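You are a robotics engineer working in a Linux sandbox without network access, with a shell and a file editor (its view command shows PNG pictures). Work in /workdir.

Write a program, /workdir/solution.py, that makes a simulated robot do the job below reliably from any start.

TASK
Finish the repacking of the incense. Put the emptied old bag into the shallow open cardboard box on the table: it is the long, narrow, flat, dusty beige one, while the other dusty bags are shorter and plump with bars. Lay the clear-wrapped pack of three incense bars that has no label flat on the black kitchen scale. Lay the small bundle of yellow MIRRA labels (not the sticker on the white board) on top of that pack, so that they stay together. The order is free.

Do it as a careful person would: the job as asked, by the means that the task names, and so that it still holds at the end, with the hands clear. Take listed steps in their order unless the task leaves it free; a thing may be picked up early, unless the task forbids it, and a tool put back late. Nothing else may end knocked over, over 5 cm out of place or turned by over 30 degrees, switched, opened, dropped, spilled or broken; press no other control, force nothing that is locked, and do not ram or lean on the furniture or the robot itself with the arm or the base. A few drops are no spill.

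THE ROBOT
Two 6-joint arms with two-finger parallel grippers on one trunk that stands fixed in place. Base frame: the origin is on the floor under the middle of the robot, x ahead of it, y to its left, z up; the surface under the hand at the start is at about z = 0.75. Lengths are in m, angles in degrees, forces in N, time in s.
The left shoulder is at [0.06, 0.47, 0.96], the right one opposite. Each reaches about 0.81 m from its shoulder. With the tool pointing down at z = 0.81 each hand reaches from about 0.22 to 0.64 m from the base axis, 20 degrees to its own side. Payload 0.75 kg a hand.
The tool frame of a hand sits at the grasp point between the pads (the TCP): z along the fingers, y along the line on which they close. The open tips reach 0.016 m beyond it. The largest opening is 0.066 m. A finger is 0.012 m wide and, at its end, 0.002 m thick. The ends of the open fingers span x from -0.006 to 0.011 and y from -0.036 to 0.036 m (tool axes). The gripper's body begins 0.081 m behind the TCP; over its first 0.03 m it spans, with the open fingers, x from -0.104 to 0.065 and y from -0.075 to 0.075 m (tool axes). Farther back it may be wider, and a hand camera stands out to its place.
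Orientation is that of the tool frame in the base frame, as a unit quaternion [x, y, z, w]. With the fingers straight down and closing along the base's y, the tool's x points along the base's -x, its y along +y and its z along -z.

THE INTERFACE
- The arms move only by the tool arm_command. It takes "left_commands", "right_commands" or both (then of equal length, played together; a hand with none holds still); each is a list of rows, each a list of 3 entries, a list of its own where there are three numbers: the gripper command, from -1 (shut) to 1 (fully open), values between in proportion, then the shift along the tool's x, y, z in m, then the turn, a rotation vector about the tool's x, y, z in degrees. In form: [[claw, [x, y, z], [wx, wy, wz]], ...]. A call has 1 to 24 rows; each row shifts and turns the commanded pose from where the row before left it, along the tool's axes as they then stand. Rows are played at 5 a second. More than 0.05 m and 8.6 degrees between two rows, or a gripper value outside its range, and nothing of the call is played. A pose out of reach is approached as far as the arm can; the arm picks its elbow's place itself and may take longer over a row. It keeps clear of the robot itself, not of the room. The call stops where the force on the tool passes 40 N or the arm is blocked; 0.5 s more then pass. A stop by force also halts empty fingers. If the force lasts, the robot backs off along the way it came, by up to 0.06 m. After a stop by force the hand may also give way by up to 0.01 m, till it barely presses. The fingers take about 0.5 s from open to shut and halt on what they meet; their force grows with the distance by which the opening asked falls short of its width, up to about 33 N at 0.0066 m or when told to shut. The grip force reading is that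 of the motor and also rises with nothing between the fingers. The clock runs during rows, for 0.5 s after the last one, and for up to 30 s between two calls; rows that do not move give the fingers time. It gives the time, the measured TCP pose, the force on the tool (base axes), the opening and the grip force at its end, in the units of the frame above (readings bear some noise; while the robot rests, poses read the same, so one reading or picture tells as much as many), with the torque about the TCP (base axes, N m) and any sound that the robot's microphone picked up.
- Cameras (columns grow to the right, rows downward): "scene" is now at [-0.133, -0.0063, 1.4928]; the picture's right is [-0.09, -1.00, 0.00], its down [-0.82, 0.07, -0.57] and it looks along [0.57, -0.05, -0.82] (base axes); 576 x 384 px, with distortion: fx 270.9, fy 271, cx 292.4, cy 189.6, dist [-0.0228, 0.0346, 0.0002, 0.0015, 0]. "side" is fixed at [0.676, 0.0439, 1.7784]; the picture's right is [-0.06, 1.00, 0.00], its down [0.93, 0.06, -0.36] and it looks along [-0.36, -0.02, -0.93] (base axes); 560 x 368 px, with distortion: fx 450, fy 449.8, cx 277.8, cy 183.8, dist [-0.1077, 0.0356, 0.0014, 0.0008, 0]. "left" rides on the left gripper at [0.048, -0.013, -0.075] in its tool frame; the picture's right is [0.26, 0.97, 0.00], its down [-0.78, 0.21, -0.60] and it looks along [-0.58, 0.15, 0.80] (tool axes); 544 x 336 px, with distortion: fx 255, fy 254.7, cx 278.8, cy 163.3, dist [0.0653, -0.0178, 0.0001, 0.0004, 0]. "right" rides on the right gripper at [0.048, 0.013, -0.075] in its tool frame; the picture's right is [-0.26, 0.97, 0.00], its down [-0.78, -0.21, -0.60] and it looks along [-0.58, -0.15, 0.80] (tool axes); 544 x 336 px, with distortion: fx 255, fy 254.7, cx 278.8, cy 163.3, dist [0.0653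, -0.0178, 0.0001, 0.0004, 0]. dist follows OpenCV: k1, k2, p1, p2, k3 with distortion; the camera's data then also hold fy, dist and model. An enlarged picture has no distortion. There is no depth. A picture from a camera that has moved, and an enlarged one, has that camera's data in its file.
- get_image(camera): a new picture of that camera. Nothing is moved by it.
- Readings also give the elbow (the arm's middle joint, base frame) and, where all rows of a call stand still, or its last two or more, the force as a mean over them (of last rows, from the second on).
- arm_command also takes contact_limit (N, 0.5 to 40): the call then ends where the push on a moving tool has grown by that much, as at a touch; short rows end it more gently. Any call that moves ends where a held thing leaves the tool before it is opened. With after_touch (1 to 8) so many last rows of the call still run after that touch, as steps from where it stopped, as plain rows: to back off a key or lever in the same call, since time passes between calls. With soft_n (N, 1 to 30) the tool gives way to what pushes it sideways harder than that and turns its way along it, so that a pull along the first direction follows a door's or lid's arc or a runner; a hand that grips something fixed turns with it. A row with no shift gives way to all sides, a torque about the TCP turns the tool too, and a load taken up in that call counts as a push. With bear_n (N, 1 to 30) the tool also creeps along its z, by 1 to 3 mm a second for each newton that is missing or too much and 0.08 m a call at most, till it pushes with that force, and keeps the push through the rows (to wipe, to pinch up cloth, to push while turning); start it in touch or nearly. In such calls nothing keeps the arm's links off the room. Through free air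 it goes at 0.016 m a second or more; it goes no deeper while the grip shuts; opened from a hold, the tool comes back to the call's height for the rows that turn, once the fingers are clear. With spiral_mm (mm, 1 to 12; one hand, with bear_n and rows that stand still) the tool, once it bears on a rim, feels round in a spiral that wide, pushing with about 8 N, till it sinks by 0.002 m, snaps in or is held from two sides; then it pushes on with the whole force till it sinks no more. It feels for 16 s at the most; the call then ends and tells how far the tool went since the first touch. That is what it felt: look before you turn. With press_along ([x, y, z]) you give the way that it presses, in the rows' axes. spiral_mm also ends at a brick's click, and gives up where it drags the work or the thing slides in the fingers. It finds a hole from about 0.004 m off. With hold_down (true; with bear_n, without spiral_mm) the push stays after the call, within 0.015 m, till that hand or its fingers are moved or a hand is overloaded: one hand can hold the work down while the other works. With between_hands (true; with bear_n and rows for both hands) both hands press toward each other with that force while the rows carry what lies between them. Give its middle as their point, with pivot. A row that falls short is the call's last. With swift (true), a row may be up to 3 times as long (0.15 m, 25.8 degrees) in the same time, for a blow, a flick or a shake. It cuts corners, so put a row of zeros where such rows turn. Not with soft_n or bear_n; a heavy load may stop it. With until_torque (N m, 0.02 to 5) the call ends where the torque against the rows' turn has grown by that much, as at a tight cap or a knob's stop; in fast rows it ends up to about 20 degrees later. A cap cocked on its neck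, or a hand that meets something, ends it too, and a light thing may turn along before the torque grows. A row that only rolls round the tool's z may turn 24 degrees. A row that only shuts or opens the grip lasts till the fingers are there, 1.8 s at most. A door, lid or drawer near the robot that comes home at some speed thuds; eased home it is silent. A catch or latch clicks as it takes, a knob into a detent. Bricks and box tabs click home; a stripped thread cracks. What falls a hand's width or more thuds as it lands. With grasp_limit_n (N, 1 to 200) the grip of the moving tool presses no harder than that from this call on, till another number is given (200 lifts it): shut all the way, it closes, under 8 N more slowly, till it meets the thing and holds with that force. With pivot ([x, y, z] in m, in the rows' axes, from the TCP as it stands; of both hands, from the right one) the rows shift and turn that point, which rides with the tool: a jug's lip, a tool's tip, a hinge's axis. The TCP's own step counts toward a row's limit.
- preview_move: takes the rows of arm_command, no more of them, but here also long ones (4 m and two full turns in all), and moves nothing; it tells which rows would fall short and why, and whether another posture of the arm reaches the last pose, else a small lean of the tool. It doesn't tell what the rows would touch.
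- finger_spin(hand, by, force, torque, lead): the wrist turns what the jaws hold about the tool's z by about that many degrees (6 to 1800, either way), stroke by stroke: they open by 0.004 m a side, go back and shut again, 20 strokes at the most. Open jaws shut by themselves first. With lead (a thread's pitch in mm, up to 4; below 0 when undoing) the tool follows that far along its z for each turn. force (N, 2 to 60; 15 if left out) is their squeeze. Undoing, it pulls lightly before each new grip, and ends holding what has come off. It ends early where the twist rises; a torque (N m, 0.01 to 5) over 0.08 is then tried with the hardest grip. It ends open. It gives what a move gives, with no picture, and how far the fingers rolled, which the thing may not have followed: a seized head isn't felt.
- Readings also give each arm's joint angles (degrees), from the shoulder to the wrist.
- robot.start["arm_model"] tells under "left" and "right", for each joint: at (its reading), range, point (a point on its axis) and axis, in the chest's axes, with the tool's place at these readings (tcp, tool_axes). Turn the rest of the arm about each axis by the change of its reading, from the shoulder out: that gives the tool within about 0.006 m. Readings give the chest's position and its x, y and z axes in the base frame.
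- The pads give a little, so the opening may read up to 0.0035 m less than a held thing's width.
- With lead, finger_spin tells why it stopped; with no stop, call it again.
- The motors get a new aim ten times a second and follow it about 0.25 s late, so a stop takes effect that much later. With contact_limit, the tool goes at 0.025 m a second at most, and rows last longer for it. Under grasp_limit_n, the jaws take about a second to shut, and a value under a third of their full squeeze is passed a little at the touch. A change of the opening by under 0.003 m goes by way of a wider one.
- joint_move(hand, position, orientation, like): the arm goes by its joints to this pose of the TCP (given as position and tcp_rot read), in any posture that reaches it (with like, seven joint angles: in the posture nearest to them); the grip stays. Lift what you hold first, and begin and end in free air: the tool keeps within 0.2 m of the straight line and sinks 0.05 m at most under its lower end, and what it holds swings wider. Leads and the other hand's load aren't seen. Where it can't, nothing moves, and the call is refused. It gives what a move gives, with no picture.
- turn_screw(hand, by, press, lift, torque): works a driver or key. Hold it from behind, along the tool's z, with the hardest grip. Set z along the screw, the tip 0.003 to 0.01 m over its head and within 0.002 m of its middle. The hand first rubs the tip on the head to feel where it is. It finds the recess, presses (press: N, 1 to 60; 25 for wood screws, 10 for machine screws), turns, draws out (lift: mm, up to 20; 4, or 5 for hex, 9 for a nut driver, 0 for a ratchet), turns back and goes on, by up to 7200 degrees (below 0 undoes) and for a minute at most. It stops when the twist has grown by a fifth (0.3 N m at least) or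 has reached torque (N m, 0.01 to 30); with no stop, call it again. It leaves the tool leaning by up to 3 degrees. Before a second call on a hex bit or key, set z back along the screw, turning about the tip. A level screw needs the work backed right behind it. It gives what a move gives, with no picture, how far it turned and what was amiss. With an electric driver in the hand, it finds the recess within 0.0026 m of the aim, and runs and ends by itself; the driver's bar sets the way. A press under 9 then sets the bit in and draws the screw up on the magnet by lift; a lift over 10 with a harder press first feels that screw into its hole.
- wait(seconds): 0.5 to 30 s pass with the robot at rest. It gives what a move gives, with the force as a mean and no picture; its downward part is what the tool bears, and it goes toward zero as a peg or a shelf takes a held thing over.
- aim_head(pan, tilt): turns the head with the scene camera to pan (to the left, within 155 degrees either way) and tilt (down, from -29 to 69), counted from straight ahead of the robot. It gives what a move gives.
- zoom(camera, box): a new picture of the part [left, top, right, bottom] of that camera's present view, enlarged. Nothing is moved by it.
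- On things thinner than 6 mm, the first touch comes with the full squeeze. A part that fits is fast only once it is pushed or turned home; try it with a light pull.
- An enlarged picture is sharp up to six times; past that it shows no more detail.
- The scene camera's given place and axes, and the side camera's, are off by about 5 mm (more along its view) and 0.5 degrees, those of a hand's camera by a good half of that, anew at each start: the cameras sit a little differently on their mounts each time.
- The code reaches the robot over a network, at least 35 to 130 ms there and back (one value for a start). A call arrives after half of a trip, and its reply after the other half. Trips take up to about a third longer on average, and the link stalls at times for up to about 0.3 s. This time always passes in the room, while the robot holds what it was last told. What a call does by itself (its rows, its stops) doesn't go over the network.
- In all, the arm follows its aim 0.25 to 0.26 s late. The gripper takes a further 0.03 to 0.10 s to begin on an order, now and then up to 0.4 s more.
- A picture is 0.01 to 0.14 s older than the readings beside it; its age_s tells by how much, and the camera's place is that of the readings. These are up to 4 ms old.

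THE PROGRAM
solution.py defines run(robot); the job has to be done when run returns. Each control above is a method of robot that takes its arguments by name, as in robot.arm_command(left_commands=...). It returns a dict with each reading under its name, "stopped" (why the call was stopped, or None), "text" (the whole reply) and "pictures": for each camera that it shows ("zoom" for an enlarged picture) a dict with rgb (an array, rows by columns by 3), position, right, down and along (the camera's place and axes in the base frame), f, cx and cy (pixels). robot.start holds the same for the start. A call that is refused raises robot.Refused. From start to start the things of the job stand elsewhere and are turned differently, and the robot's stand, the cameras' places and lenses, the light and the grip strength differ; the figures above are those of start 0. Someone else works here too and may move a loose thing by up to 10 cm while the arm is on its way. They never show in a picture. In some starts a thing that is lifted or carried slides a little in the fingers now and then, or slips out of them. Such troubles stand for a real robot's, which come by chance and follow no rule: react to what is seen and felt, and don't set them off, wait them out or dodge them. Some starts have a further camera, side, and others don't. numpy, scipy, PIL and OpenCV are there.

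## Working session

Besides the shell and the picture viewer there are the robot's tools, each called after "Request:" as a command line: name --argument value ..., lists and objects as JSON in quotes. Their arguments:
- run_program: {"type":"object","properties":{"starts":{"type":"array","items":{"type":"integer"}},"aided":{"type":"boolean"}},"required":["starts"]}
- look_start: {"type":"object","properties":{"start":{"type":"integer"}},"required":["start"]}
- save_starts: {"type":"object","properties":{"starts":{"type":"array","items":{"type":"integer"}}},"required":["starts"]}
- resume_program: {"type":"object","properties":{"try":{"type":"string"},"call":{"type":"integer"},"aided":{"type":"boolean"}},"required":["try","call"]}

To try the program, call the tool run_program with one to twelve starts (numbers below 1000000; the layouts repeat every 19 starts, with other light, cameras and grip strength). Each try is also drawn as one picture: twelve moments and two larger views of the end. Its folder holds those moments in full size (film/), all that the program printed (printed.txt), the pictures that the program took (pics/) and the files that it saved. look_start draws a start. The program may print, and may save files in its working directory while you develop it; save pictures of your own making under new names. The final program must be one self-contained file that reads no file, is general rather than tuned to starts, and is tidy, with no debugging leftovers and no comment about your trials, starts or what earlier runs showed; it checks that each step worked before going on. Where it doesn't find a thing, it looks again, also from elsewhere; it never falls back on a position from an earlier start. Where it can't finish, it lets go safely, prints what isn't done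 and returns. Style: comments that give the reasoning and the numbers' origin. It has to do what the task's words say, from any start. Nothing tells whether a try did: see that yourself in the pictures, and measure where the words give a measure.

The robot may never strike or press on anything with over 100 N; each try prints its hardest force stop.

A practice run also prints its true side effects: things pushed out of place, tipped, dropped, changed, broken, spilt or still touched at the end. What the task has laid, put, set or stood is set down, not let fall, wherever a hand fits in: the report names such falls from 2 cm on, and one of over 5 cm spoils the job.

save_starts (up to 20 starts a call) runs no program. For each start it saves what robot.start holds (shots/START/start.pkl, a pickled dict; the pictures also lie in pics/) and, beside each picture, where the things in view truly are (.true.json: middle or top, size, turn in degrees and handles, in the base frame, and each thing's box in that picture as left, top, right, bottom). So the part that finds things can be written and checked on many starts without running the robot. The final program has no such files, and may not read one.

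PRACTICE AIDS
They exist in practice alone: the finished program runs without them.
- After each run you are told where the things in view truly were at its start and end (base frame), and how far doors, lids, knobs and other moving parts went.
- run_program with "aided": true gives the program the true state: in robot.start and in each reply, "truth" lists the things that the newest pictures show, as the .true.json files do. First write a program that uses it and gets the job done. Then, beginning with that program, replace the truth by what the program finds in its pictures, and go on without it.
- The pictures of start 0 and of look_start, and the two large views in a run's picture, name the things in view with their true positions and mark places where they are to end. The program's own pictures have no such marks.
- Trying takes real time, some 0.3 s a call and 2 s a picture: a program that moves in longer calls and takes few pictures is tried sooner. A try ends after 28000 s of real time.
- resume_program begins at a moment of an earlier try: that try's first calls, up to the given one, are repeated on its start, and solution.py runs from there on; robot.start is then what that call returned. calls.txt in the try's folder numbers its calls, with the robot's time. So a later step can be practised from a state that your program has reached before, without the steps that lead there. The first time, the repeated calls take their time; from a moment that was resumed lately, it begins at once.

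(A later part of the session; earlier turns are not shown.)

View /workdir/dev/sheet.png

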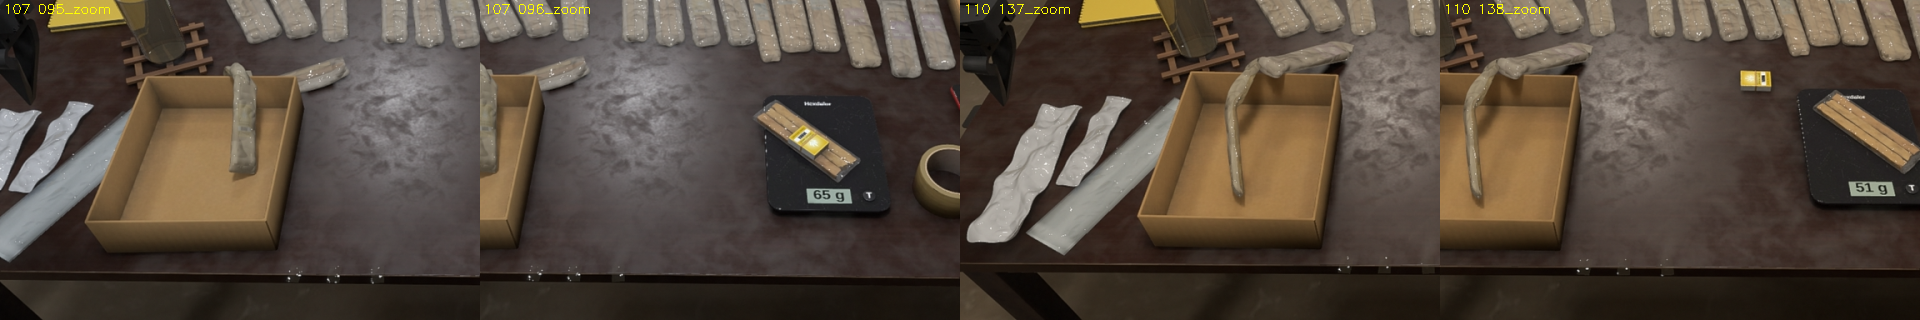

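```bash
cd /workdir; for f in 4 5 6 7; do echo "=== e$f"; cat dev/e$f.py | cut -c1-220; done; sed -n 1,200p dev/lib0.py | grep -E "^def |^class " 
```

```text
=== e4
def run(robot):
    L=Arm(robot,'left');Rr=Arm(robot,'right')
    both(robot,L,Rr,[0.30,0.45,1.08],rot(0),[0.30,-0.45,1.08],rot(0),9)
    sc,tr=survey(robot);sd=robot.start['pictures']['side']
    lab=T(tr,'bundle of mirra labels')['centre']
    V={(0.626,-0.117):'side',(0.561,-0.073):'fwd',(0.545,-0.071):'jerk',(0.46,0.035):'pinch2',(0.622,-0.085):'pinch2',(0.544,-0.059):'drag2',(0.457,-0.076):'push2',
       (0.617,0.122):'spread',(0.59,-0.117):'jerkup',(0.584,-0.116):'spread',(0.638,-0.105):'drag2',(0.63,-0.118):'jerkside'}[tuple(lab[:2])]
    print(V)
    c=np.array(T(tr,'empty dusty bag')['centre']);c[2]=0.75
    hook=c+[0.116,0.009,0]
    def look(tag,h='left'):
        print(tag)
        r=zoom_at(robot,'scene',sc,hook-[0.05,0,0],3);rep(r,['empty dusty bag','dusty pino bag'])
        r=zoom_at(robot,'side',sd,hook,2.5);rep(r,['dusty pino bag','open order box']);robot.get_image(camera=h)
    def rad(h,p):
        d=np.array(p)-SH[h];return np.degrees(np.arctan2(d[1],d[0]))
    if V in('side','fwd','jerk','jerkup','jerkside'):
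        g=c+([-0.10,-0.011,0] if V=='jerk' else [0.06,0.0,0]);hd=0
        a=need_tilt('left',g,hd);R=rot(hd,a);print(V,a)
        L.grip=0.48
        tcp=tcp_for(g,R)
        L.go(tcp+[0,-0.005,0.11],R,step=0.05,turn=8)
        land(L,tcp);robot.get_image(camera='left')
        L.cp;L.go(L.cp+[0,0,0.008],n=1)
        L.jaw(-1,2);look('shut')
        L.go(L.cp+[0,0,0.03],n=1)
        if V=='side':
            L.go(L.cp+[0,0.022,0.0],n=2);look('side')
            L.go(L.cp+[0,0.0,0.05],n=2);L.go(L.cp+[0,0.05,0.02],n=3);look('up')
        if V=='fwd':
            L.go(L.cp+[0.03,0.01,0.0],rot(hd,a+8),n=3);look('fwd')
            L.go(L.cp+[0,0.05,0.0],n=3);look('side')
        if V=='jerk':
            L.go(L.cp+[0.03,0,0.0],n=2);look('slack')
            L.go(L.cp+[-0.15,0,0.0],n=1,swift=True);look('jerk')
        if V=='jerkup':
            L.go(L.cp+[0,0.02,0.145],n=1,swift=True);look('jerk')
        if V=='jerkside':
            L.go(L.cp+[-0.145,-0.01,0.02],n=1,swift=True);look('jerk')
    elif V=='spread':
        g=hook+[0.018,0.006,0];hd=0
        a=need_tilt('left',g+[0,-0.03,0],hd,0.592);R=rot(hd,a);print(V,a)
        R=Ro.from_rotvec([-5,0,0],degrees=True).as_matrix()@R
        L.grip=-1
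        tcp=tcp_for(g,R)
        L.go(tcp+[0,0,0.11],R,step=0.05,turn=8)
        land(L,tcp,0.012);look('pin')
        for k in range(2):
            rows=[]
            for i in range(3):
                L.grip+=0.3;rows+=L.rows(L.cp-R[:,1]*0.3*0.033/2,R,n=1)
            L.send(rows,'spread');look('spread')
        L.go(L.cp+[0,0,0.11],n=3)
        L.go([0.35,0.40,1.0],rot(-10,10),step=0.05);look('end')
    else:
        gl=c+([0.135,-0.028,0.013] if V!='push2' else [0.08,-0.036,0.0]);gr=c+[-0.115,-0.009,0]
        hl=rad('left',gl);hr=rad('right',gr)
        al=need_tilt('left',gl+([0.045,0,0] if V=='push2' else 0),hl,0.592);ar=need_tilt('right',gr,hr);print(hl,al,hr,ar)
        Rl=rot(hl,al);RR=rot(hr,ar);pl=tcp_for(gl,Rl);pr=tcp_for(gr,RR)
        L.grip=-1;Rr.grip=0.2 if V=='pinch2' else -1
        both(robot,L,Rr,pl+[0,0,0.11],Rl,pr+[0,0,0.11],RR,14);look('hover','right')
        land(L,pl,0.008 if V!='push2' else 0.002);land(Rr,pr,0.01);look('pinned');robot.get_image(camera='right')
        if V=='push2':
            L.go(L.cp+[0.058,0.006,0.008],n=5);look('pushed')
            L.go(L.cp+[-0.02,0,0.12],n=3)
            Rr.go(Rr.cp+[-0.04,0,0],n=3);look('pull','right')
        else:
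            if V=='pinch2':
                Rr.jaw(-1,2);Rr.go(Rr.cp+[0,0,0.04],n=1);look('pinched','right')
            Rr.go(Rr.cp+[-0.04,-0.005,0],n=4);look('pull','right')
            Rr.go(Rr.cp+[-0.04,-0.005,0],n=4);look('pull','right')
            L.go(L.cp+[0,0,0.12],n=3)
            Rr.go(Rr.cp+[-0.03,0,0],n=3);look('pull','right')
=== e5
def rad(h,p):
    d=np.array(p)-SH[h];return np.degrees(np.arctan2(d[1],d[0]))
def pinch(A,p,g=-1,**kw):
    rows=A.rows(p+[0,0,0.012],A.cR,step=0.05)+A.rows(p-[0,0,0.013],A.cR,n=2)+A.rows(A.cp,A.cR,n=1)+A.rows(p+[0,0,0.004],A.cR,n=1)
    A.send(rows,'land');print('   nominal z',p[2].round(4),'got',A.p[2])
    A.jaw(g,1,**kw)
def run(robot):
    L=Arm(robot,'left');Rr=Arm(robot,'right')
    sc=robot.start['pictures']['scene'];sd=robot.start['pictures']['side'];tr=robot.start
    lab=T(tr,'bundle of mirra labels')['centre']
    V={(0.626,-0.117):'Ax',(0.561,-0.073):'Aup',(0.545,-0.071):'P1',(0.622,-0.085):'P2',(0.544,-0.059):'P3',(0.457,-0.076):'S8',
       (0.59,-0.117):'S4',(0.626,-0.227):'S14',(0.619,-0.182):'Afwd'}[tuple(lab[:2])]
    print(V)
    c=np.array(T(tr,'empty dusty bag')['centre']);c[2]=0.75
    hook=c+[0.10,-0.01,0]
    def look(tag,h='left'):
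        print(tag)
        r=zoom_at(robot,'scene',sc,hook-[0.05,0,0],3);rep(r,['empty dusty bag','dusty pino bag'])
        r=zoom_at(robot,'side',sd,hook,2.5);rep(r,['dusty pino bag','open order box']);robot.get_image(camera=h)
    gr=c+[-0.128,-0.012,0];hr=40
    ar=need_tilt('right',gr,hr,0.59);RR=rot(hr,ar);pr=tcp_for(gr,RR);print('right',ar)
    L.grip=-1;Rr.grip=0.75
    both(robot,L,Rr,[0.50,0.27,0.97],rot(-30,20),pr+[0,0,0.06],RR,9)
    pinch(Rr,pr);look('pinched','right')
    if V[0]=='A':
        Rr.go(Rr.cp+[0,0,0.035],n=1)
        Rr.go(Rr.cp+[-0.14,-0.01,0],n=4)
        r=zoom_at(robot,'side',sd,hook-[0.05,0,0],2.5);rep(r);t=T(r,'dusty pino bag')
        cs=np.array(t['corners']);o=np.argsort(cs[:,0]);ne=cs[o[:2]].mean(0);fe=cs[o[2:]].mean(0);d=(fe-ne)/np.linalg.norm(fe-ne)
        gl=ne+0.085*d;gl[2]=0.75;hl=np.degrees(np.arctan2(d[1],d[0]))-15
        al=need_tilt('left',gl,hl,0.594);Rl=rot(hl,al);pl=tcp_for(gl,Rl);print('left',gl,hl,al)
        L.grip=1;L.go(pl+[0,0,0.08],Rl,step=0.05,turn=8);pinch(L,pl);look('held')
        D={'Ax':[[-0.02,0,0]]*4,'Aup':[[0.03,0.03,0.07],[-0.01,0.02,0.03],[-0.01,0.02,0.03],[-0.01,0.02,0.03]],'Afwd':[[0.04,0.01,0.0],[0.04,0.01,0.0],[-0.06,0.03,0.0],[-0.06,0.03,0]]}[V]
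    else:
        D=[[-0.025,0,0]]*5
        if V[0]=='S':
            gl=c+[0.072,0.005,0];hl=-20;L.grip=0.6
        else:
            gl=c+{'P1':[0.135,-0.028,0.013],'P2':[0.088,-0.028,0],'P3':[0.112,-0.036,0.0]}[V];hl=rad('left',gl);L.grip=0.2 if V=='P3' else -1
        al=need_tilt('left',gl,hl,0.592);Rl=rot(hl,al);pl=tcp_for(gl,Rl);print('left',gl,hl,al)
        L.go(pl+[0,0,0.09],Rl,step=0.05,turn=8)
        if V=='P1':land(L,pl,0.022)
        elif V=='P2':land(L,pl,0.012)
        elif V=='P3':pinch(L,pl)
        else:pinch(L,pl,int(V[1:])/33-1)
        look('held')
        Rr.go(Rr.cp+[0,0,0.03],n=1)
    for d in D:
        Rr.go(Rr.cp+d,step=0.015,tag='pull');L.take(Rr.r);print('    L',L.p,L.F,L.gap);look('pull')
=== e6
def run(robot):
    L=Arm(robot,'left');Rr=Arm(robot,'right')
    sc=robot.start['pictures']['scene'];sd=robot.start['pictures']['side'];tr=robot.start
    key=round(robot.start['left_position'][1],4)
    VS={0.068:(0.014,'y'),0.061:(0.014,'up'),0.0572:(0.03,'twist'),0.1078:(0.05,'y'),0.0641:(0.05,'twist'),0.0776:(0.05,'up'),0.1126:(0.08,'twist'),0.0894:(0.014,'jerk')}
    s,V=VS[min(VS,key=lambda k:abs(k-key))];print(s,V)
    c=np.array(T(tr,'empty dusty bag')['centre']);c[2]=0.75
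    def pino(P):
        for cam,pic,k in(('side',sd,4),('scene',sc,6),('side',sd,2.5),('scene',sc,3)):
            r=zoom_at(robot,cam,pic,P,k);t=T(r,'dusty pino bag')
            if t:break
        rep(r,['empty dusty bag','dusty pino bag']);b=T(r,'empty dusty bag')
        cs=np.array(t['corners']);o=np.argsort(np.linalg.norm(cs-b['centre'],axis=1));ne=cs[o[:2]].mean(0);fe=cs[o[2:]].mean(0);ne[2]=fe[2]=0.75
        return ne,(fe-ne)/np.linalg.norm(fe-ne),b
    def look(tag,P):
        print(tag)
        r=zoom_at(robot,'scene',sc,P,4);rep(r,['empty dusty bag','dusty pino bag']);robot.get_image(camera='left');robot.get_image(camera='right')
    g=c+[-0.05,-0.004,0];R=rot(0,0);p=tcp_for(g,R);L.grip=0.5;Rr.grip=1
    both(robot,L,Rr,p+[0,-0.003,0.10],R,[0.45,-0.25,0.97],rot(30,25),7)
    pinch(L,p)
    L.send(L.rows(L.cp+[0,-0.015,0.03],R,n=1)+L.rows(L.cp+[-0.135,-0.02,0],R,n=4)+L.rows(L.cp+[0,0,-0.025],R,n=1),'drag')
    L.jaw(0.4);L.send(L.rows(L.cp+[0,0,0.15],R,n=3)+L.rows(np.array([0.38,0.25,0.96]),R,step=0.05))
    ne,d,b=pino([0.57,0.02,0.75])
    gr=ne+0.11*d;hr=ang(d)+18;ar=need_tilt('right',gr,hr,0.594);RR=rot(hr,ar);pr=tcp_for(gr,RR);print('right',gr,hr,ar)
    Rr.go(pr+[0,0,0.07],RR,step=0.05,turn=8);pinch(Rr,pr,0.0)
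    Rr.jaw(-0.3)
    rows=Rr.rows(Rr.cp+[0,0,0.025],RR,n=1);p0=Rr.cp.copy();tot=-88-ang(d)
    for i in range(1,13):
        Q=Rz(tot*i/12);rows+=Rr.rows(ne+np.array([0.02,-0.04,0])*i/12+Q@(p0-ne),Q@RR,n=1)
    rows+=Rr.rows(Rr.cp+[0,0,-0.025],Rr.cR,n=1);Rr.send(rows,'swing')
    Rr.jaw(1);Rr.go(Rr.cp+[0,0,0.09],n=2)
    ne,d,b=pino([0.49,-0.1,0.75])
    gr=ne+0.155*d;hr=ang(-d);RR=rot(hr,25);pr=tcp_for(gr,RR);print('right',gr,hr)
    cs=np.array(b['corners']);o=np.argsort(-cs[:,0]);fe=cs[o[:2]].mean(0);fe[2]=0.75;e=cs[o[0]]-cs[o[1]];e=np.array([e[1],-e[0],0]);e*=np.sign(e[0])/np.linalg.norm(e)
    gl=fe-s*e;hl=ang(e);al=need_tilt('left',gl,hl,0.594);Rl=rot(hl,al);pl=tcp_for(gl,Rl);print('left',gl,hl,al)
    L.grip=0.7 if s!=0.05 else 0.1
    both(robot,L,Rr,pl+[0,0,0.10],Rl,pr+[0,0,0.07],RR,20)
    pinch(Rr,pr);pinch(L,pl);look('held',ne)
    L.go(L.cp+[0,0.0,0.03],n=1)
    D={'y':[0,1,0],'up':[0,0.4,0.9],'twist':[0,0.8,0.6],'jerk':[0,0.8,0.6]}[V];D=np.array(D)
    def pull(x,**k):
        L.go(L.cp+D*x,tag='pull',**k);Rr.take(L.r);print('    R',Rr.p,Rr.F,Rr.gap)
    pull(0.03,step=0.015);look('pull',ne)
    pull(0.025,step=0.015);look('pull',ne)
    if V=='twist':
        R0=L.cR.copy()
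        for a in(45,-45):
            L.go(L.cp,Rz(a)@R0,turn=8.4,tag='tw');look('tw',ne)
    if V=='jerk':
        pull(-0.05,n=1);pull(0.09,n=1,swift=True);look('pull',ne)
    else:
        pull(0.025,step=0.015);look('pull',ne)
        pull(0.025,step=0.015);look('pull',ne)
=== e7
def ht(R):
    y=R[:,1];h=np.degrees(np.arctan2(-y[0],y[1]));d=np.array([np.cos(np.radians(h)),np.sin(np.radians(h)),0])
    return h,np.degrees(np.arctan2(R[:,2]@d,-R[2,2]))
def glide(A,p,h,a):
    h0,a0=ht(A.cR);p0=A.cp.copy();p=np.array(p,float)
    n=int(max(1,np.ceil(np.linalg.norm(p-p0)/0.045),np.ceil(np.hypot(h-h0,a-a0)/7.5)));rows=[]
    for i in range(1,n+1):rows+=A.rows(p0+(p-p0)*i/n,rot(h0+(h-h0)*i/n,a0+(a-a0)*i/n),turn=8.5,step=0.049)
    r=A.send(rows,'glide')
    if r['stopped']:print(r['text']);raise SystemExit
def run(robot):
    L=Arm(robot,'left');Rr=Arm(robot,'right')
    sc=robot.get_image(camera='scene')['pictures']['scene']
    def look(tag,P):
        print(tag)
        r=zoom_at(robot,'scene',sc,P,5);rep(r,['empty dusty bag','dusty pino bag']);robot.get_image(camera='left');robot.get_image(camera='right')
    ne=np.array([0.457,-0.043,0.75]);d=np.array([0.087,-0.163,0]);d/=np.linalg.norm(d)
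    gr=ne+0.16*d;hr=ang(-d);RR=rot(hr,40);pr=tcp_for(gr,RR)
    glide(Rr,pr+[0,0,0.12],25,0);glide(Rr,pr+[0,0,0.07],hr,40)
    pinch(Rr,pr)
    r=zoom_at(robot,'scene',sc,ne,5);rep(r);b=T(r,'empty dusty bag')
    cs=np.array(b['corners']);o=np.argsort(-cs[:,0]);fe=cs[o[:2]].mean(0);fe[2]=0.75;e=cs[o[0]]-cs[o[1]];e=np.array([e[1],-e[0],0]);e*=np.sign(e[0])/np.linalg.norm(e)
    gl=fe-0.016*e+0.006*np.array([-e[1],e[0],0]);hl=ang(e);al=max(35,need_tilt('left',gl,hl,0.59));Rl=rot(hl,al);pl=tcp_for(gl,Rl);print('left',gl,hl,al)
    L.grip=0.35
    glide(L,pl+[-0.02,0.03,0.08],hl,al);look('hover',ne)
    pinch(L,pl);look('held',ne)
    L.go(L.cp+[0,0.0,0.03],n=1)
    for k in range(6):
        L.go(L.cp+np.array([0,0.7,0.7])*0.025,step=0.015,tag='pull');Rr.take(L.r);print('    R',Rr.p,Rr.F,Rr.gap);look('pull',ne)
def rot(heading,tilt=0.):
class Arm:
def T(r,name):
def proj(pic,P):
def zoom_at(robot,cam,pic,P,k):
def rep(r,names=('empty dusty bag','label slip','dusty pino bag','open order box')):
def touch(A,z=0.74,lim=4):
def need_tilt(h,tip,heading,reach=0.585):
def both(robot,L,Rr,pl,Rl,pr,RR,n):
def survey(robot):
def print(*a):
def tcp_for(tip,R):
def land(A,p,extra=0.008):
def rad(h,p):
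def pinch(A,p,g=-1,**kw):
def ang(d):return np.degrees(np.arctan2(d[1],d[0]))
def Rz(a):return Ro.from_rotvec([0,0,a],degrees=True).as_matrix()
```

```bash
cd /workdir; ls; ls dev; wc -l dev/final.py; cat dev/mk.sh dev/wrap.py
```

```text
__pycache__
data
dev
pics
runs
shots
solution.py
start0
brief.py
e1.py
e2.py
e3.py
e4.py
e5.py
e6.py
e7.py
fake.py
feat.py
final.py
keep.sh
last.sh
lib0.py
list.py
m0.png
m1.py
m18.png
m2.py
m3.py
m4.py
m9.png
mk.sh
mos.py
ortho.py
pp.py
s1.png
s2.png
see.py
sheet.png
sheet.py
show.py
t1.py
t2.py
t3.py
t4.py
t5.py
t6.py
t7.py
t8.py
t9.py
wrap.py
732 dev/final.py
#!/bin/bash
cat /workdir/dev/final.py /workdir/dev/wrap.py > /workdir/solution.py
python -c "import ast;ast.parse(open('/workdir/solution.py').read())" && python -m pyflakes /workdir/solution.py 2>/dev/null

# ---- dev logging
np.set_printoptions(precision=4, suppress=True, linewidth=200)
_log = open('log.txt', 'w')
def log(*a):
    _log.write(' '.join(str(x) for x in a) + '\n'); _log.flush()
_read = Hand.read
def _r(h, r):
    _read(h, r)
    if hasattr(h, 'aim') and np.linalg.norm(h.aim - [0.3, 0.45 * h.sign, 1.08]) > 1e-3 or r.get('stopped'):
        log(f"{h.side[0]} t={r['time']} p={h.place} err={((h.place-getattr(h,'aim',h.place))*1000).round(1)} h={getattr(h,'heading',0):.0f} a={getattr(h,'tilt',0):.0f} F={r[h.side+'_contact_force']} gap={h.gap} {(r.get('stopped') or '')[:110]}")
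Hand.read = _r
_bo = best_outline
def best_outline(pictures, thing, near, reach, angles, step):
    s, sp = _bo(pictures, thing, near, reach, angles, step)
    if step < 0.004: log(f"   see {thing.name} n={len(pictures)} {s:.2f} {sp.xy} {sp.angle:.0f} {sp.base:.3f}")
    return s, sp
_sb = stretch_in_box
def stretch_in_box(p, b):
    v = _sb(p, b); log('   stretch', round(v, 3)); return v
_land = land
def land(h, xy, base):
    v = _land(h, xy, base); log('   landed', round(v * 1000, 1), 'miss', ((h.place - tcp_at(xy, base, h.heading, h.tilt))[:2] * 1000).round(1)); return v
_print = print
def print(*a):
    log('PRINT', *a); _print(*a)
_run = run
def run(robot):
    if 'scene' not in robot.start.get('pictures', {}) or 'left' not in robot.start['pictures']:
        robot.start['pictures'] = {c: robot.get_image(camera=c)['pictures'][c] for c in ('scene', 'left', 'right')}
    _run(robot)
```

```bash
cd /workdir; sed -n 1,420p dev/final.py
```

```text
"""Finishes the repacking of the incense.

The job is a loop: park both arms, survey the table with the head camera, and do the first step
that the survey shows undone (pack onto the scale, labels onto the pack, empty bag into the box).
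So each step is checked by the next survey, and what has slipped or been moved is done again.
Lengths are in m and angles in degrees, in the base frame.
"""
from collections import namedtuple

import cv2
import numpy as np
from scipy.spatial.transform import Rotation

TABLE = 0.75
UP = np.array([0.0, 0.0, 1.0])
OPEN = 0.066        # the gripper's largest opening
NOTHING = 0.0006    # shut fingers read less than this when empty; crumpled film is twice as thick
REACH_X = 0.72      # no hand gets to the table farther ahead than this
STEEPEST = 44       # leaning more, the gripper's body comes within 0.025 of the table
ATTEMPTS = 6        # for each step of the job

# Where a thing lies: its middle, the bearing of its long side and the height of its support.
Spot = namedtuple("Spot", "xy angle base")


class Trouble(Exception):
    """A step cannot go on as planned: let go, look again and start it anew."""


# ---------------------------------------------------------------- plane geometry

def unit(angle):
    return np.array([np.cos(np.radians(angle)), np.sin(np.radians(angle))])


def bearing(vector):
    return np.degrees(np.arctan2(vector[1], vector[0]))


def wrap(angle, period=360.0):
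    return (angle + period / 2) % period - period / 2


def offsets(xy, spot):
    """How far xy is from the middle of a spot, along and across it."""
    return np.abs([(xy - spot.xy) @ unit(spot.angle + turn) for turn in (0, 90)])


def covers(thing, spot, xy, margin=0.0):
    return bool(np.all(offsets(xy, spot) < np.array([thing.length, thing.width]) / 2 + margin))


# ---------------------------------------------------------------- seeing
# Colours are the logarithms of white-balanced pixel values: differences between channels are
# then free of the exposure, and g runs from 3.9 (the black scale) to 5.6 (clipped white).
# Each function below tells from 0 to 1 how much a colour looks like the thing, as against the
# dark red-brown table and the grey glare on it.

def ramp(value, zero, one):
    return np.clip((value - zero) / (one - zero), 0, 1)


def cardboard(r, g, b):
    return ramp(g - b, 0.05, 0.33)


def tan(r, g, b):
    return ramp(g - b, -0.03, 0.25) * ramp(r - g, -0.1, 0.06) * ramp(g, 4.0, 4.6)


def beige(r, g, b):
    return ramp(g - b, -0.08, 0.14) * ramp(r - g, 0.2, 0.08) * ramp(g, 4.3, 4.9)


def black(r, g, b):
    return ramp(b - r, -0.12, 0.1) * ramp(g, 4.6, 4.1)


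def yellow(r, g, b):
    """The labels are glossy: where they mirror the lamp they are white instead."""
    hue = ramp(g - b - 0.6 * np.abs(r - g), 0.12, 0.36)
    return np.maximum(hue, ramp(g, 5.25, 5.5)) * ramp(g, 4.1, 4.5)


# The sizes are those of what a camera sees (of the pack: the bars without their clear wrap).
# Marks up to "fleck" wide are overlooked: print, glints, or the pack lying on the scale.
# "least" is the score that counts as found, about half of what the thing gets in plain view.
Thing = namedtuple("Thing", "name length width height colour fleck least")
PACK = Thing("pack", 0.152, 0.044, 0.012, tan, 0.011, 0.27)
LABELS = Thing("labels", 0.048, 0.034, 0.011, yellow, 0.011, 0.27)
SCALE = Thing("scale", 0.22, 0.17, 0.018, black, 0.065, 0.22)
BOX = Thing("box", 0.26, 0.22, 0.07, cardboard, 0.011, 0.22)
BAG = Thing("empty bag", 0.30, 0.036, 0.005, beige, 0.011, 0.19)


def tones(picture):
    """Log colours; the blur and the 15 added keep the grain of dark pixels down."""
    return np.log(cv2.blur(picture["rgb"], (3, 3)) + np.float32(15))


def colour_cast(picture):
    """A camera's tint, taking a wide view to be grey on the whole, bar its darkest pixels."""
    pixels = tones(picture).reshape(-1, 3)[::7]
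    pixels = pixels[pixels[:, 1] >= min(3.6, np.median(pixels[:, 1]))]
    return np.median(pixels - pixels[:, 1:2], axis=0)


def project(picture, points):
    """Pixel columns and rows of points. Rays far outside of the view are clipped, or the lens
    model would fold them back in; its tangential terms are under a pixel and left out."""
    offset = np.asarray(points, np.float32) - np.float32(picture["position"])
    depth = np.maximum(offset @ np.float32(picture["along"]), 1e-3)
    x = np.clip(offset @ np.float32(picture["right"]) / depth, -1.7, 1.7)
    y = np.clip(offset @ np.float32(picture["down"]) / depth, -1.2, 1.2)
    k1, k2 = map(float, picture.get("dist", (0, 0))[:2])
    square = x * x + y * y
    scale = picture["f"] * (1 + k1 * square + k2 * square * square)
    return picture["cx"] + scale * x, picture["cy"] + scale * y


def overhead(pictures, centre, reach, level, step):
    """A square of the plane z = level as seen from above (x along the columns, y along the
    rows): its three colour maps, and a map of where the pictures cover it."""
    count = round(reach / step)
    ticks = np.arange(-count, count + 1) * step
    points = np.dstack(np.broadcast_arrays(centre[0] + ticks, centre[1] + ticks[:, None], level))
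    view, seen = np.zeros(points.shape, np.float32), np.zeros(points.shape[:2], np.float32)
    for picture in pictures:
        u, v = map(np.float32, project(picture, points))
        rows, columns = picture["rgb"].shape[:2]
        inside = (u > 0) & (u < columns - 1) & (v > 0) & (v < rows - 1)
        view[inside] = cv2.remap(picture["tones"], u, v, cv2.INTER_LINEAR)[inside]
        seen[inside] = 1
    return view.transpose(2, 0, 1), seen


def odd_cells(length, step):
    return 2 * round((length / step - 1) / 2) + 1


def outline_scores(layers, thing, step, span):
    """For each place within span cells of the middle: how well an upright rectangle of the
    thing's size is evenly filled with its colour and free of it in a strip along each side."""
    length, width, strip = (odd_cells(size, step) for size in (thing.length, thing.width, 0.012))
    middle = len(layers) // 2

    def means(size, dx=0, dy=0):
        rows, columns = (slice(middle + d - span, middle + d + span + 1) for d in (dy, dx))
        seen, first, second = cv2.blur(layers, size)[rows, columns].transpose(2, 0, 1)
        return seen, first / np.maximum(seen, 1e-3), second / np.maximum(seen, 1e-3)

    share, inside, squares = means((length, width))
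    strips = [means((length, strip), dy=sign * (width + strip) // 2) for sign in (-1, 1)]
    strips += [means((strip, width), dx=sign * (length + strip) // 2) for sign in (-1, 1)]
    # A hand's camera cuts off the near end of a long thing, so one strip may be out of view.
    shown = np.array([seen > 0.25 for seen, _, _ in strips])
    edges = np.where(shown, [inside - outside for _, outside, _ in strips], 0.7 * inside)
    unevenness = np.sqrt(np.maximum(squares - inside ** 2, 0))
    scores = 0.7 * edges.mean(axis=0) + 0.3 * edges.min(axis=0) - 0.5 * unevenness
    return np.where((share > 0.4) & (shown.sum(axis=0) >= 3), scores, 0)


def best_outline(pictures, thing, near, reach, angles, step):
    """The score and spot of the best fit of the thing's top within reach of a given spot."""
    size = reach + np.hypot(thing.length, thing.width) / 2 + 0.012
    colours, seen = overhead(pictures, near.xy, size, near.base + thing.height, step)
    likeness = thing.colour(*colours) * seen
    if thing is BOX:
        # Its walls widen the outline differently at rim and floor; common to both is its plan.
        floor, _ = overhead(pictures, near.xy, size, near.base, step)
        likeness = np.minimum(likeness, thing.colour(*floor))
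    disc = cv2.getStructuringElement(cv2.MORPH_ELLIPSE, (odd_cells(thing.fleck, step),) * 2)
    likeness = cv2.morphologyEx(likeness, cv2.MORPH_CLOSE, disc)
    layers = np.dstack([seen, seen * likeness, seen * likeness ** 2])
    middle, span = len(seen) // 2, round(reach / step)
    along, across = np.meshgrid(*[np.arange(-span, span + 1) * step] * 2)
    fits = []
    for angle in angles:
        turn = cv2.getRotationMatrix2D((middle, middle), float(angle), 1)
        scores = outline_scores(cv2.warpAffine(layers, turn, seen.shape), thing, step, span)
        places = near.xy + along[..., None] * unit(angle) + across[..., None] * unit(angle + 90)
        scores = cv2.GaussianBlur(np.float32(scores * (places[..., 0] < REACH_X)), (0, 0),
                                  max(0.0015 / step, 0.5))
        peak = np.unravel_index(scores.argmax(), scores.shape)
        fits.append((scores[peak], Spot(places[peak], wrap(angle, 180), near.base)))
    return max(fits, key=lambda fit: fit[0])


def find(pictures, thing, near=None, reach=0.10):
    """The thing's spot, or None: anywhere on the table, or within reach and 30 degrees of near.
    A coarse search on 4 mm cells comes first, then a fine one around its result."""
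    pitch = {LABELS: 15, BAG: 4}.get(thing, 6)  # a turn that moves the ends by about a centimetre
    if near is None:
        near, reach = Spot(np.array([0.5, 0.0]), 0.0, TABLE), 0.5
        angles = np.arange(0, 180, pitch)
    else:
        angles = near.angle + np.arange(-30, 31, pitch)
    _, spot = best_outline(pictures, thing, near, reach, angles, 0.004)
    angles = spot.angle + pitch * np.linspace(-0.75, 0.75, 7)
    step = 0.001 if thing.length < 0.2 else 0.002
    score, spot = best_outline(pictures, thing, spot, 0.008, angles, step)
    return spot if score > thing.least else None


def pan_of(pictures, scale):
    """The weighing surface. The pale display takes up one end of the scale, 0.083 from its
    middle, which puts the middle of the free surface 0.018 toward the other end."""
    top = scale.base + SCALE.height

    def paleness(angle):
        colours, _ = overhead(pictures, scale.xy - 0.083 * unit(angle), 0.012, top, 0.002)
        return colours[2].mean()

    angle = wrap(max(scale.angle, scale.angle + 180, key=paleness))
    return Spot(scale.xy + 0.018 * unit(angle), angle, top)


def stretch_in_box(pictures, box):
    """The length of the longest patch in the box's opening that is not cardboard."""
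    step = 0.004
    (_, g, b), seen = overhead(pictures, box.xy, 0.14, box.base + BOX.height, step)
    half = np.array([BOX.length, BOX.width]) / 2 - 0.012  # inside of the rim
    ticks = (np.arange(len(seen)) - len(seen) // 2) * step
    cells = np.dstack(np.meshgrid(ticks, ticks))
    axes = np.column_stack([unit(box.angle), unit(box.angle + 90)])
    opening = np.all(np.abs(cells @ axes) < half, axis=2) & (seen > 0)
    if not opening.any():
        return 0.0
    # The bag has about half of the cardboard's excess of green over blue.
    dull = np.uint8(opening & (g - b < np.median((g - b)[opening]) - 0.09))
    dull = cv2.morphologyEx(dull, cv2.MORPH_CLOSE, np.ones((5, 5), np.uint8))
    patches, _ = cv2.findContours(dull, cv2.RETR_EXTERNAL, cv2.CHAIN_APPROX_SIMPLE)
    return step * max((max(cv2.minAreaRect(patch)[1]) for patch in patches), default=0)


class Eyes:
    """Takes white-balanced pictures."""

    def __init__(self, robot):
        self.robot = robot
        self.casts = {name: colour_cast(picture)
                      for name, picture in robot.start["pictures"].items()}
        robot.aim_head(pan=0, tilt=50)  # at the middle of what the arms can reach
        self.head = self.snapshot("scene")

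    def balanced(self, picture, camera):
        return dict(picture, tones=tones(picture) - self.casts[camera])

    def snapshot(self, camera):
        return self.balanced(self.robot.get_image(camera=camera)["pictures"][camera], camera)

    def survey(self):
        """Three enlarged head pictures side by side, with about 1.2 mm of table to a pixel."""
        size = np.array(self.head["rgb"].shape[1::-1])
        half = size * self.head["f"] / 800 / 2
        tiles = []
        for y in (0.35, 0.0, -0.35):
            middle = np.clip(project(self.head, [0.48, y, TABLE]), half, size - half)
            box = [int(edge) for edge in (*(middle - half), *(middle + half))]
            reply = self.robot.zoom(camera="scene", box=box)
            tiles.append(self.balanced(reply["pictures"]["zoom"], "scene"))
        return tiles


# ---------------------------------------------------------------- moving
# A hand's attitude is a heading, square to the line on which the fingers close, and a tilt of
# the fingers from straight down toward that heading. Tilting brings the wrist back within reach
# and keeps both fingertips at one height.

def tool_axes(heading, tilt):
    y = np.append(unit(heading + 90), 0.0)
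    z = np.append(np.sin(np.radians(tilt)) * unit(heading), -np.cos(np.radians(tilt)))
    return np.column_stack([np.cross(y, z), y, z])


def tcp_at(xy, z, heading, tilt):
    """The TCP that puts the fingertips over xy with their lowest edge at z. They end 0.016
    beyond the TCP and span 0.0025 +- 0.0085 along the tool's x."""
    axes = tool_axes(heading, tilt)
    return np.append(xy, z + 0.0085 * abs(axes[2, 0])) - 0.016 * axes[:, 2] - 0.0025 * axes[:, 0]


class Hand:
    """Queues rows for one arm, and keeps its commanded pose (aim) and its last readings."""

    def __init__(self, robot, side):
        self.robot, self.side = robot, side
        self.sign = 1 if side == "left" else -1
        self.shoulder = np.array([0.06, 0.47 * self.sign, 0.96])
        self.claw, self.rows = 1.0, []
        self.read(robot.start)
        self.rebase()

    def read(self, reply):
        self.place = np.array(reply[self.side + "_position"])
        self.axes = Rotation.from_quat(reply[self.side + "_tcp_rot"]).as_matrix()
        self.gap = reply[self.side + "_finger_gap"]

    def rebase(self):
        """Takes the measured pose as the commanded one, as the robot does after a stop."""
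        self.aim, self.aim_axes = self.place.copy(), self.axes.copy()
        self.heading = wrap(bearing(self.axes[:2, 1]) - 90 + 45 * self.sign) - 45 * self.sign
        lean = self.axes[:2, 2] @ unit(self.heading)
        self.tilt = np.degrees(np.arctan2(lean, -self.axes[2, 2]))

    def radial(self, xy):
        return bearing(xy - self.shoulder[:2])

    def least_tilt(self, xy, z, heading):
        """The wrist lies 0.2 behind the TCP and gets 0.606 from the shoulder on a stretched
        arm; 0.584 leaves the elbow bent and room for small corrections."""
        for tilt in range(70):
            wrist = tcp_at(xy, z, heading, tilt) - 0.2 * tool_axes(heading, tilt)[:, 2]
            if np.linalg.norm(wrist - self.shoulder) < 0.584:
                return tilt
        return 70

    def to(self, place, heading=None, tilt=None, step=0.048, rows=1):
        """Queues a straight move of the TCP in rows within the limits of 0.05 and 8.6 degrees."""
        heading = self.heading if heading is None else heading
        tilt = self.tilt if tilt is None else tilt
        swing = np.hypot(heading - self.heading, tilt - self.tilt)
        count = int(np.ceil(max(rows, np.linalg.norm(place - self.aim) / step, swing / 8.0)))
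        poses = np.linspace([*self.aim, self.heading, self.tilt], [*place, heading, tilt], count + 1)
        for pose in poses[1:]:
            turn = Rotation.from_matrix(self.aim_axes.T @ tool_axes(*pose[3:])).as_rotvec(degrees=True)
            turn *= 8.5 / max(np.linalg.norm(turn), 8.5)
            shift = self.aim_axes.T @ (pose[:3] - self.aim)
            self.rows.append([self.claw, shift.tolist(), turn.tolist()])
            self.aim = pose[:3]
            self.aim_axes = self.aim_axes @ Rotation.from_rotvec(turn, degrees=True).as_matrix()
        self.heading, self.tilt = heading, tilt

    def tips_to(self, xy, z, heading=None, tilt=None, **pace):
        heading = self.heading if heading is None else heading
        tilt = self.tilt if tilt is None else tilt
        self.to(tcp_at(xy, z, heading, tilt), heading, tilt, **pace)

    def set_gap(self, gap):
        """The opening for the rows queued from now on."""
        self.claw = float(np.clip(2 * gap / OPEN - 1, -1, 1))

    def stay(self, rows=1):
        self.rows += [[self.claw, [0, 0, 0], [0, 0, 0]]] * rows


def play(*hands):
    """Plays the queued rows of the hands together, 24 to a call."""
    robot = hands[0].robot
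    count = max(len(hand.rows) for hand in hands)
    queues = {}
    for hand in hands:
        hand.stay(count - len(hand.rows))
        queues[hand.side + "_commands"], hand.rows = hand.rows, []
    for first in range(0, count, 24):
        try:
            reply = robot.arm_command(**{key: rows[first:first + 24] for key, rows in queues.items()})
            stopped = reply["stopped"]
        except robot.Refused as refusal:
            reply, stopped = robot.wait(seconds=0.5), str(refusal)
        for hand in hands:
            hand.read(reply)
            if stopped:
                hand.rebase()
        if stopped:
            raise Trouble(stopped)


def park(*hands):
    """Up over the box's rim, then out to the sides, clear of the head camera's view."""
    for hand in hands:
        if hand.aim[2] < TABLE + 0.16:
            hand.to(np.append(hand.aim[:2], TABLE + 0.16))
        hand.set_gap(OPEN)
        hand.to(np.array([0.30, 0.45 * hand.sign, 1.08]), 0.0, 0.0)
    play(*hands)


def hover(hand, xy, base, heading, tilt, height=0.085):
    """Comes down from above, along the fingers, to where the hand's camera has xy in view."""
    for above in (height + 0.05, height):
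        back = xy - np.tan(np.radians(tilt)) * above * unit(heading)
        hand.tips_to(back, base + above, heading, max(tilt, hand.least_tilt(back, base + above, heading)))
    play(hand)


def land(hand, xy, base):
    """Sets the open fingertips down on a surface; returns how far above it they came to rest.

    Friction keeps the arm up to 0.01 short of its aim. So the aim allows for the sideways lag of
    the move before, and dips 0.013 under the surface (some 5 N) before it eases off again."""
    lag = np.clip((hand.place - hand.aim)[:2], -0.005, 0.005)
    floor = tcp_at(xy - lag, base, hand.heading, hand.tilt)
    hand.to(floor + 0.022 * UP)
    hand.to(floor + 0.012 * UP)
    hand.to(floor - 0.013 * UP, rows=2)
    hand.stay()
    hand.to(floor + 0.002 * UP)
    play(hand)
    return hand.place[2] - floor[2]


def shut(hand, narrowest, widest):
    """Shuts the fingers and checks by their gap that they hold the right thing."""
    hand.set_gap(0)
    hand.stay()
    play(hand)
    if not narrowest < hand.gap < widest:
        raise Trouble(f"the fingers closed to {hand.gap:.4f}, which is not the thing's width")


def lower_until_borne(hand, lowest):
    """Lowers the aim in small steps until the TCP is down at lowest or no longer follows."""
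    for _ in range(20):
        before = hand.place[2]
        if before < lowest + 0.002:
            return
        hand.to(hand.aim - (0.005 if before < lowest + 0.04 else 0.012) * UP)
        play(hand)
        if before - hand.place[2] < 0.001 and hand.place[2] - hand.aim[2] > 0.014:
```

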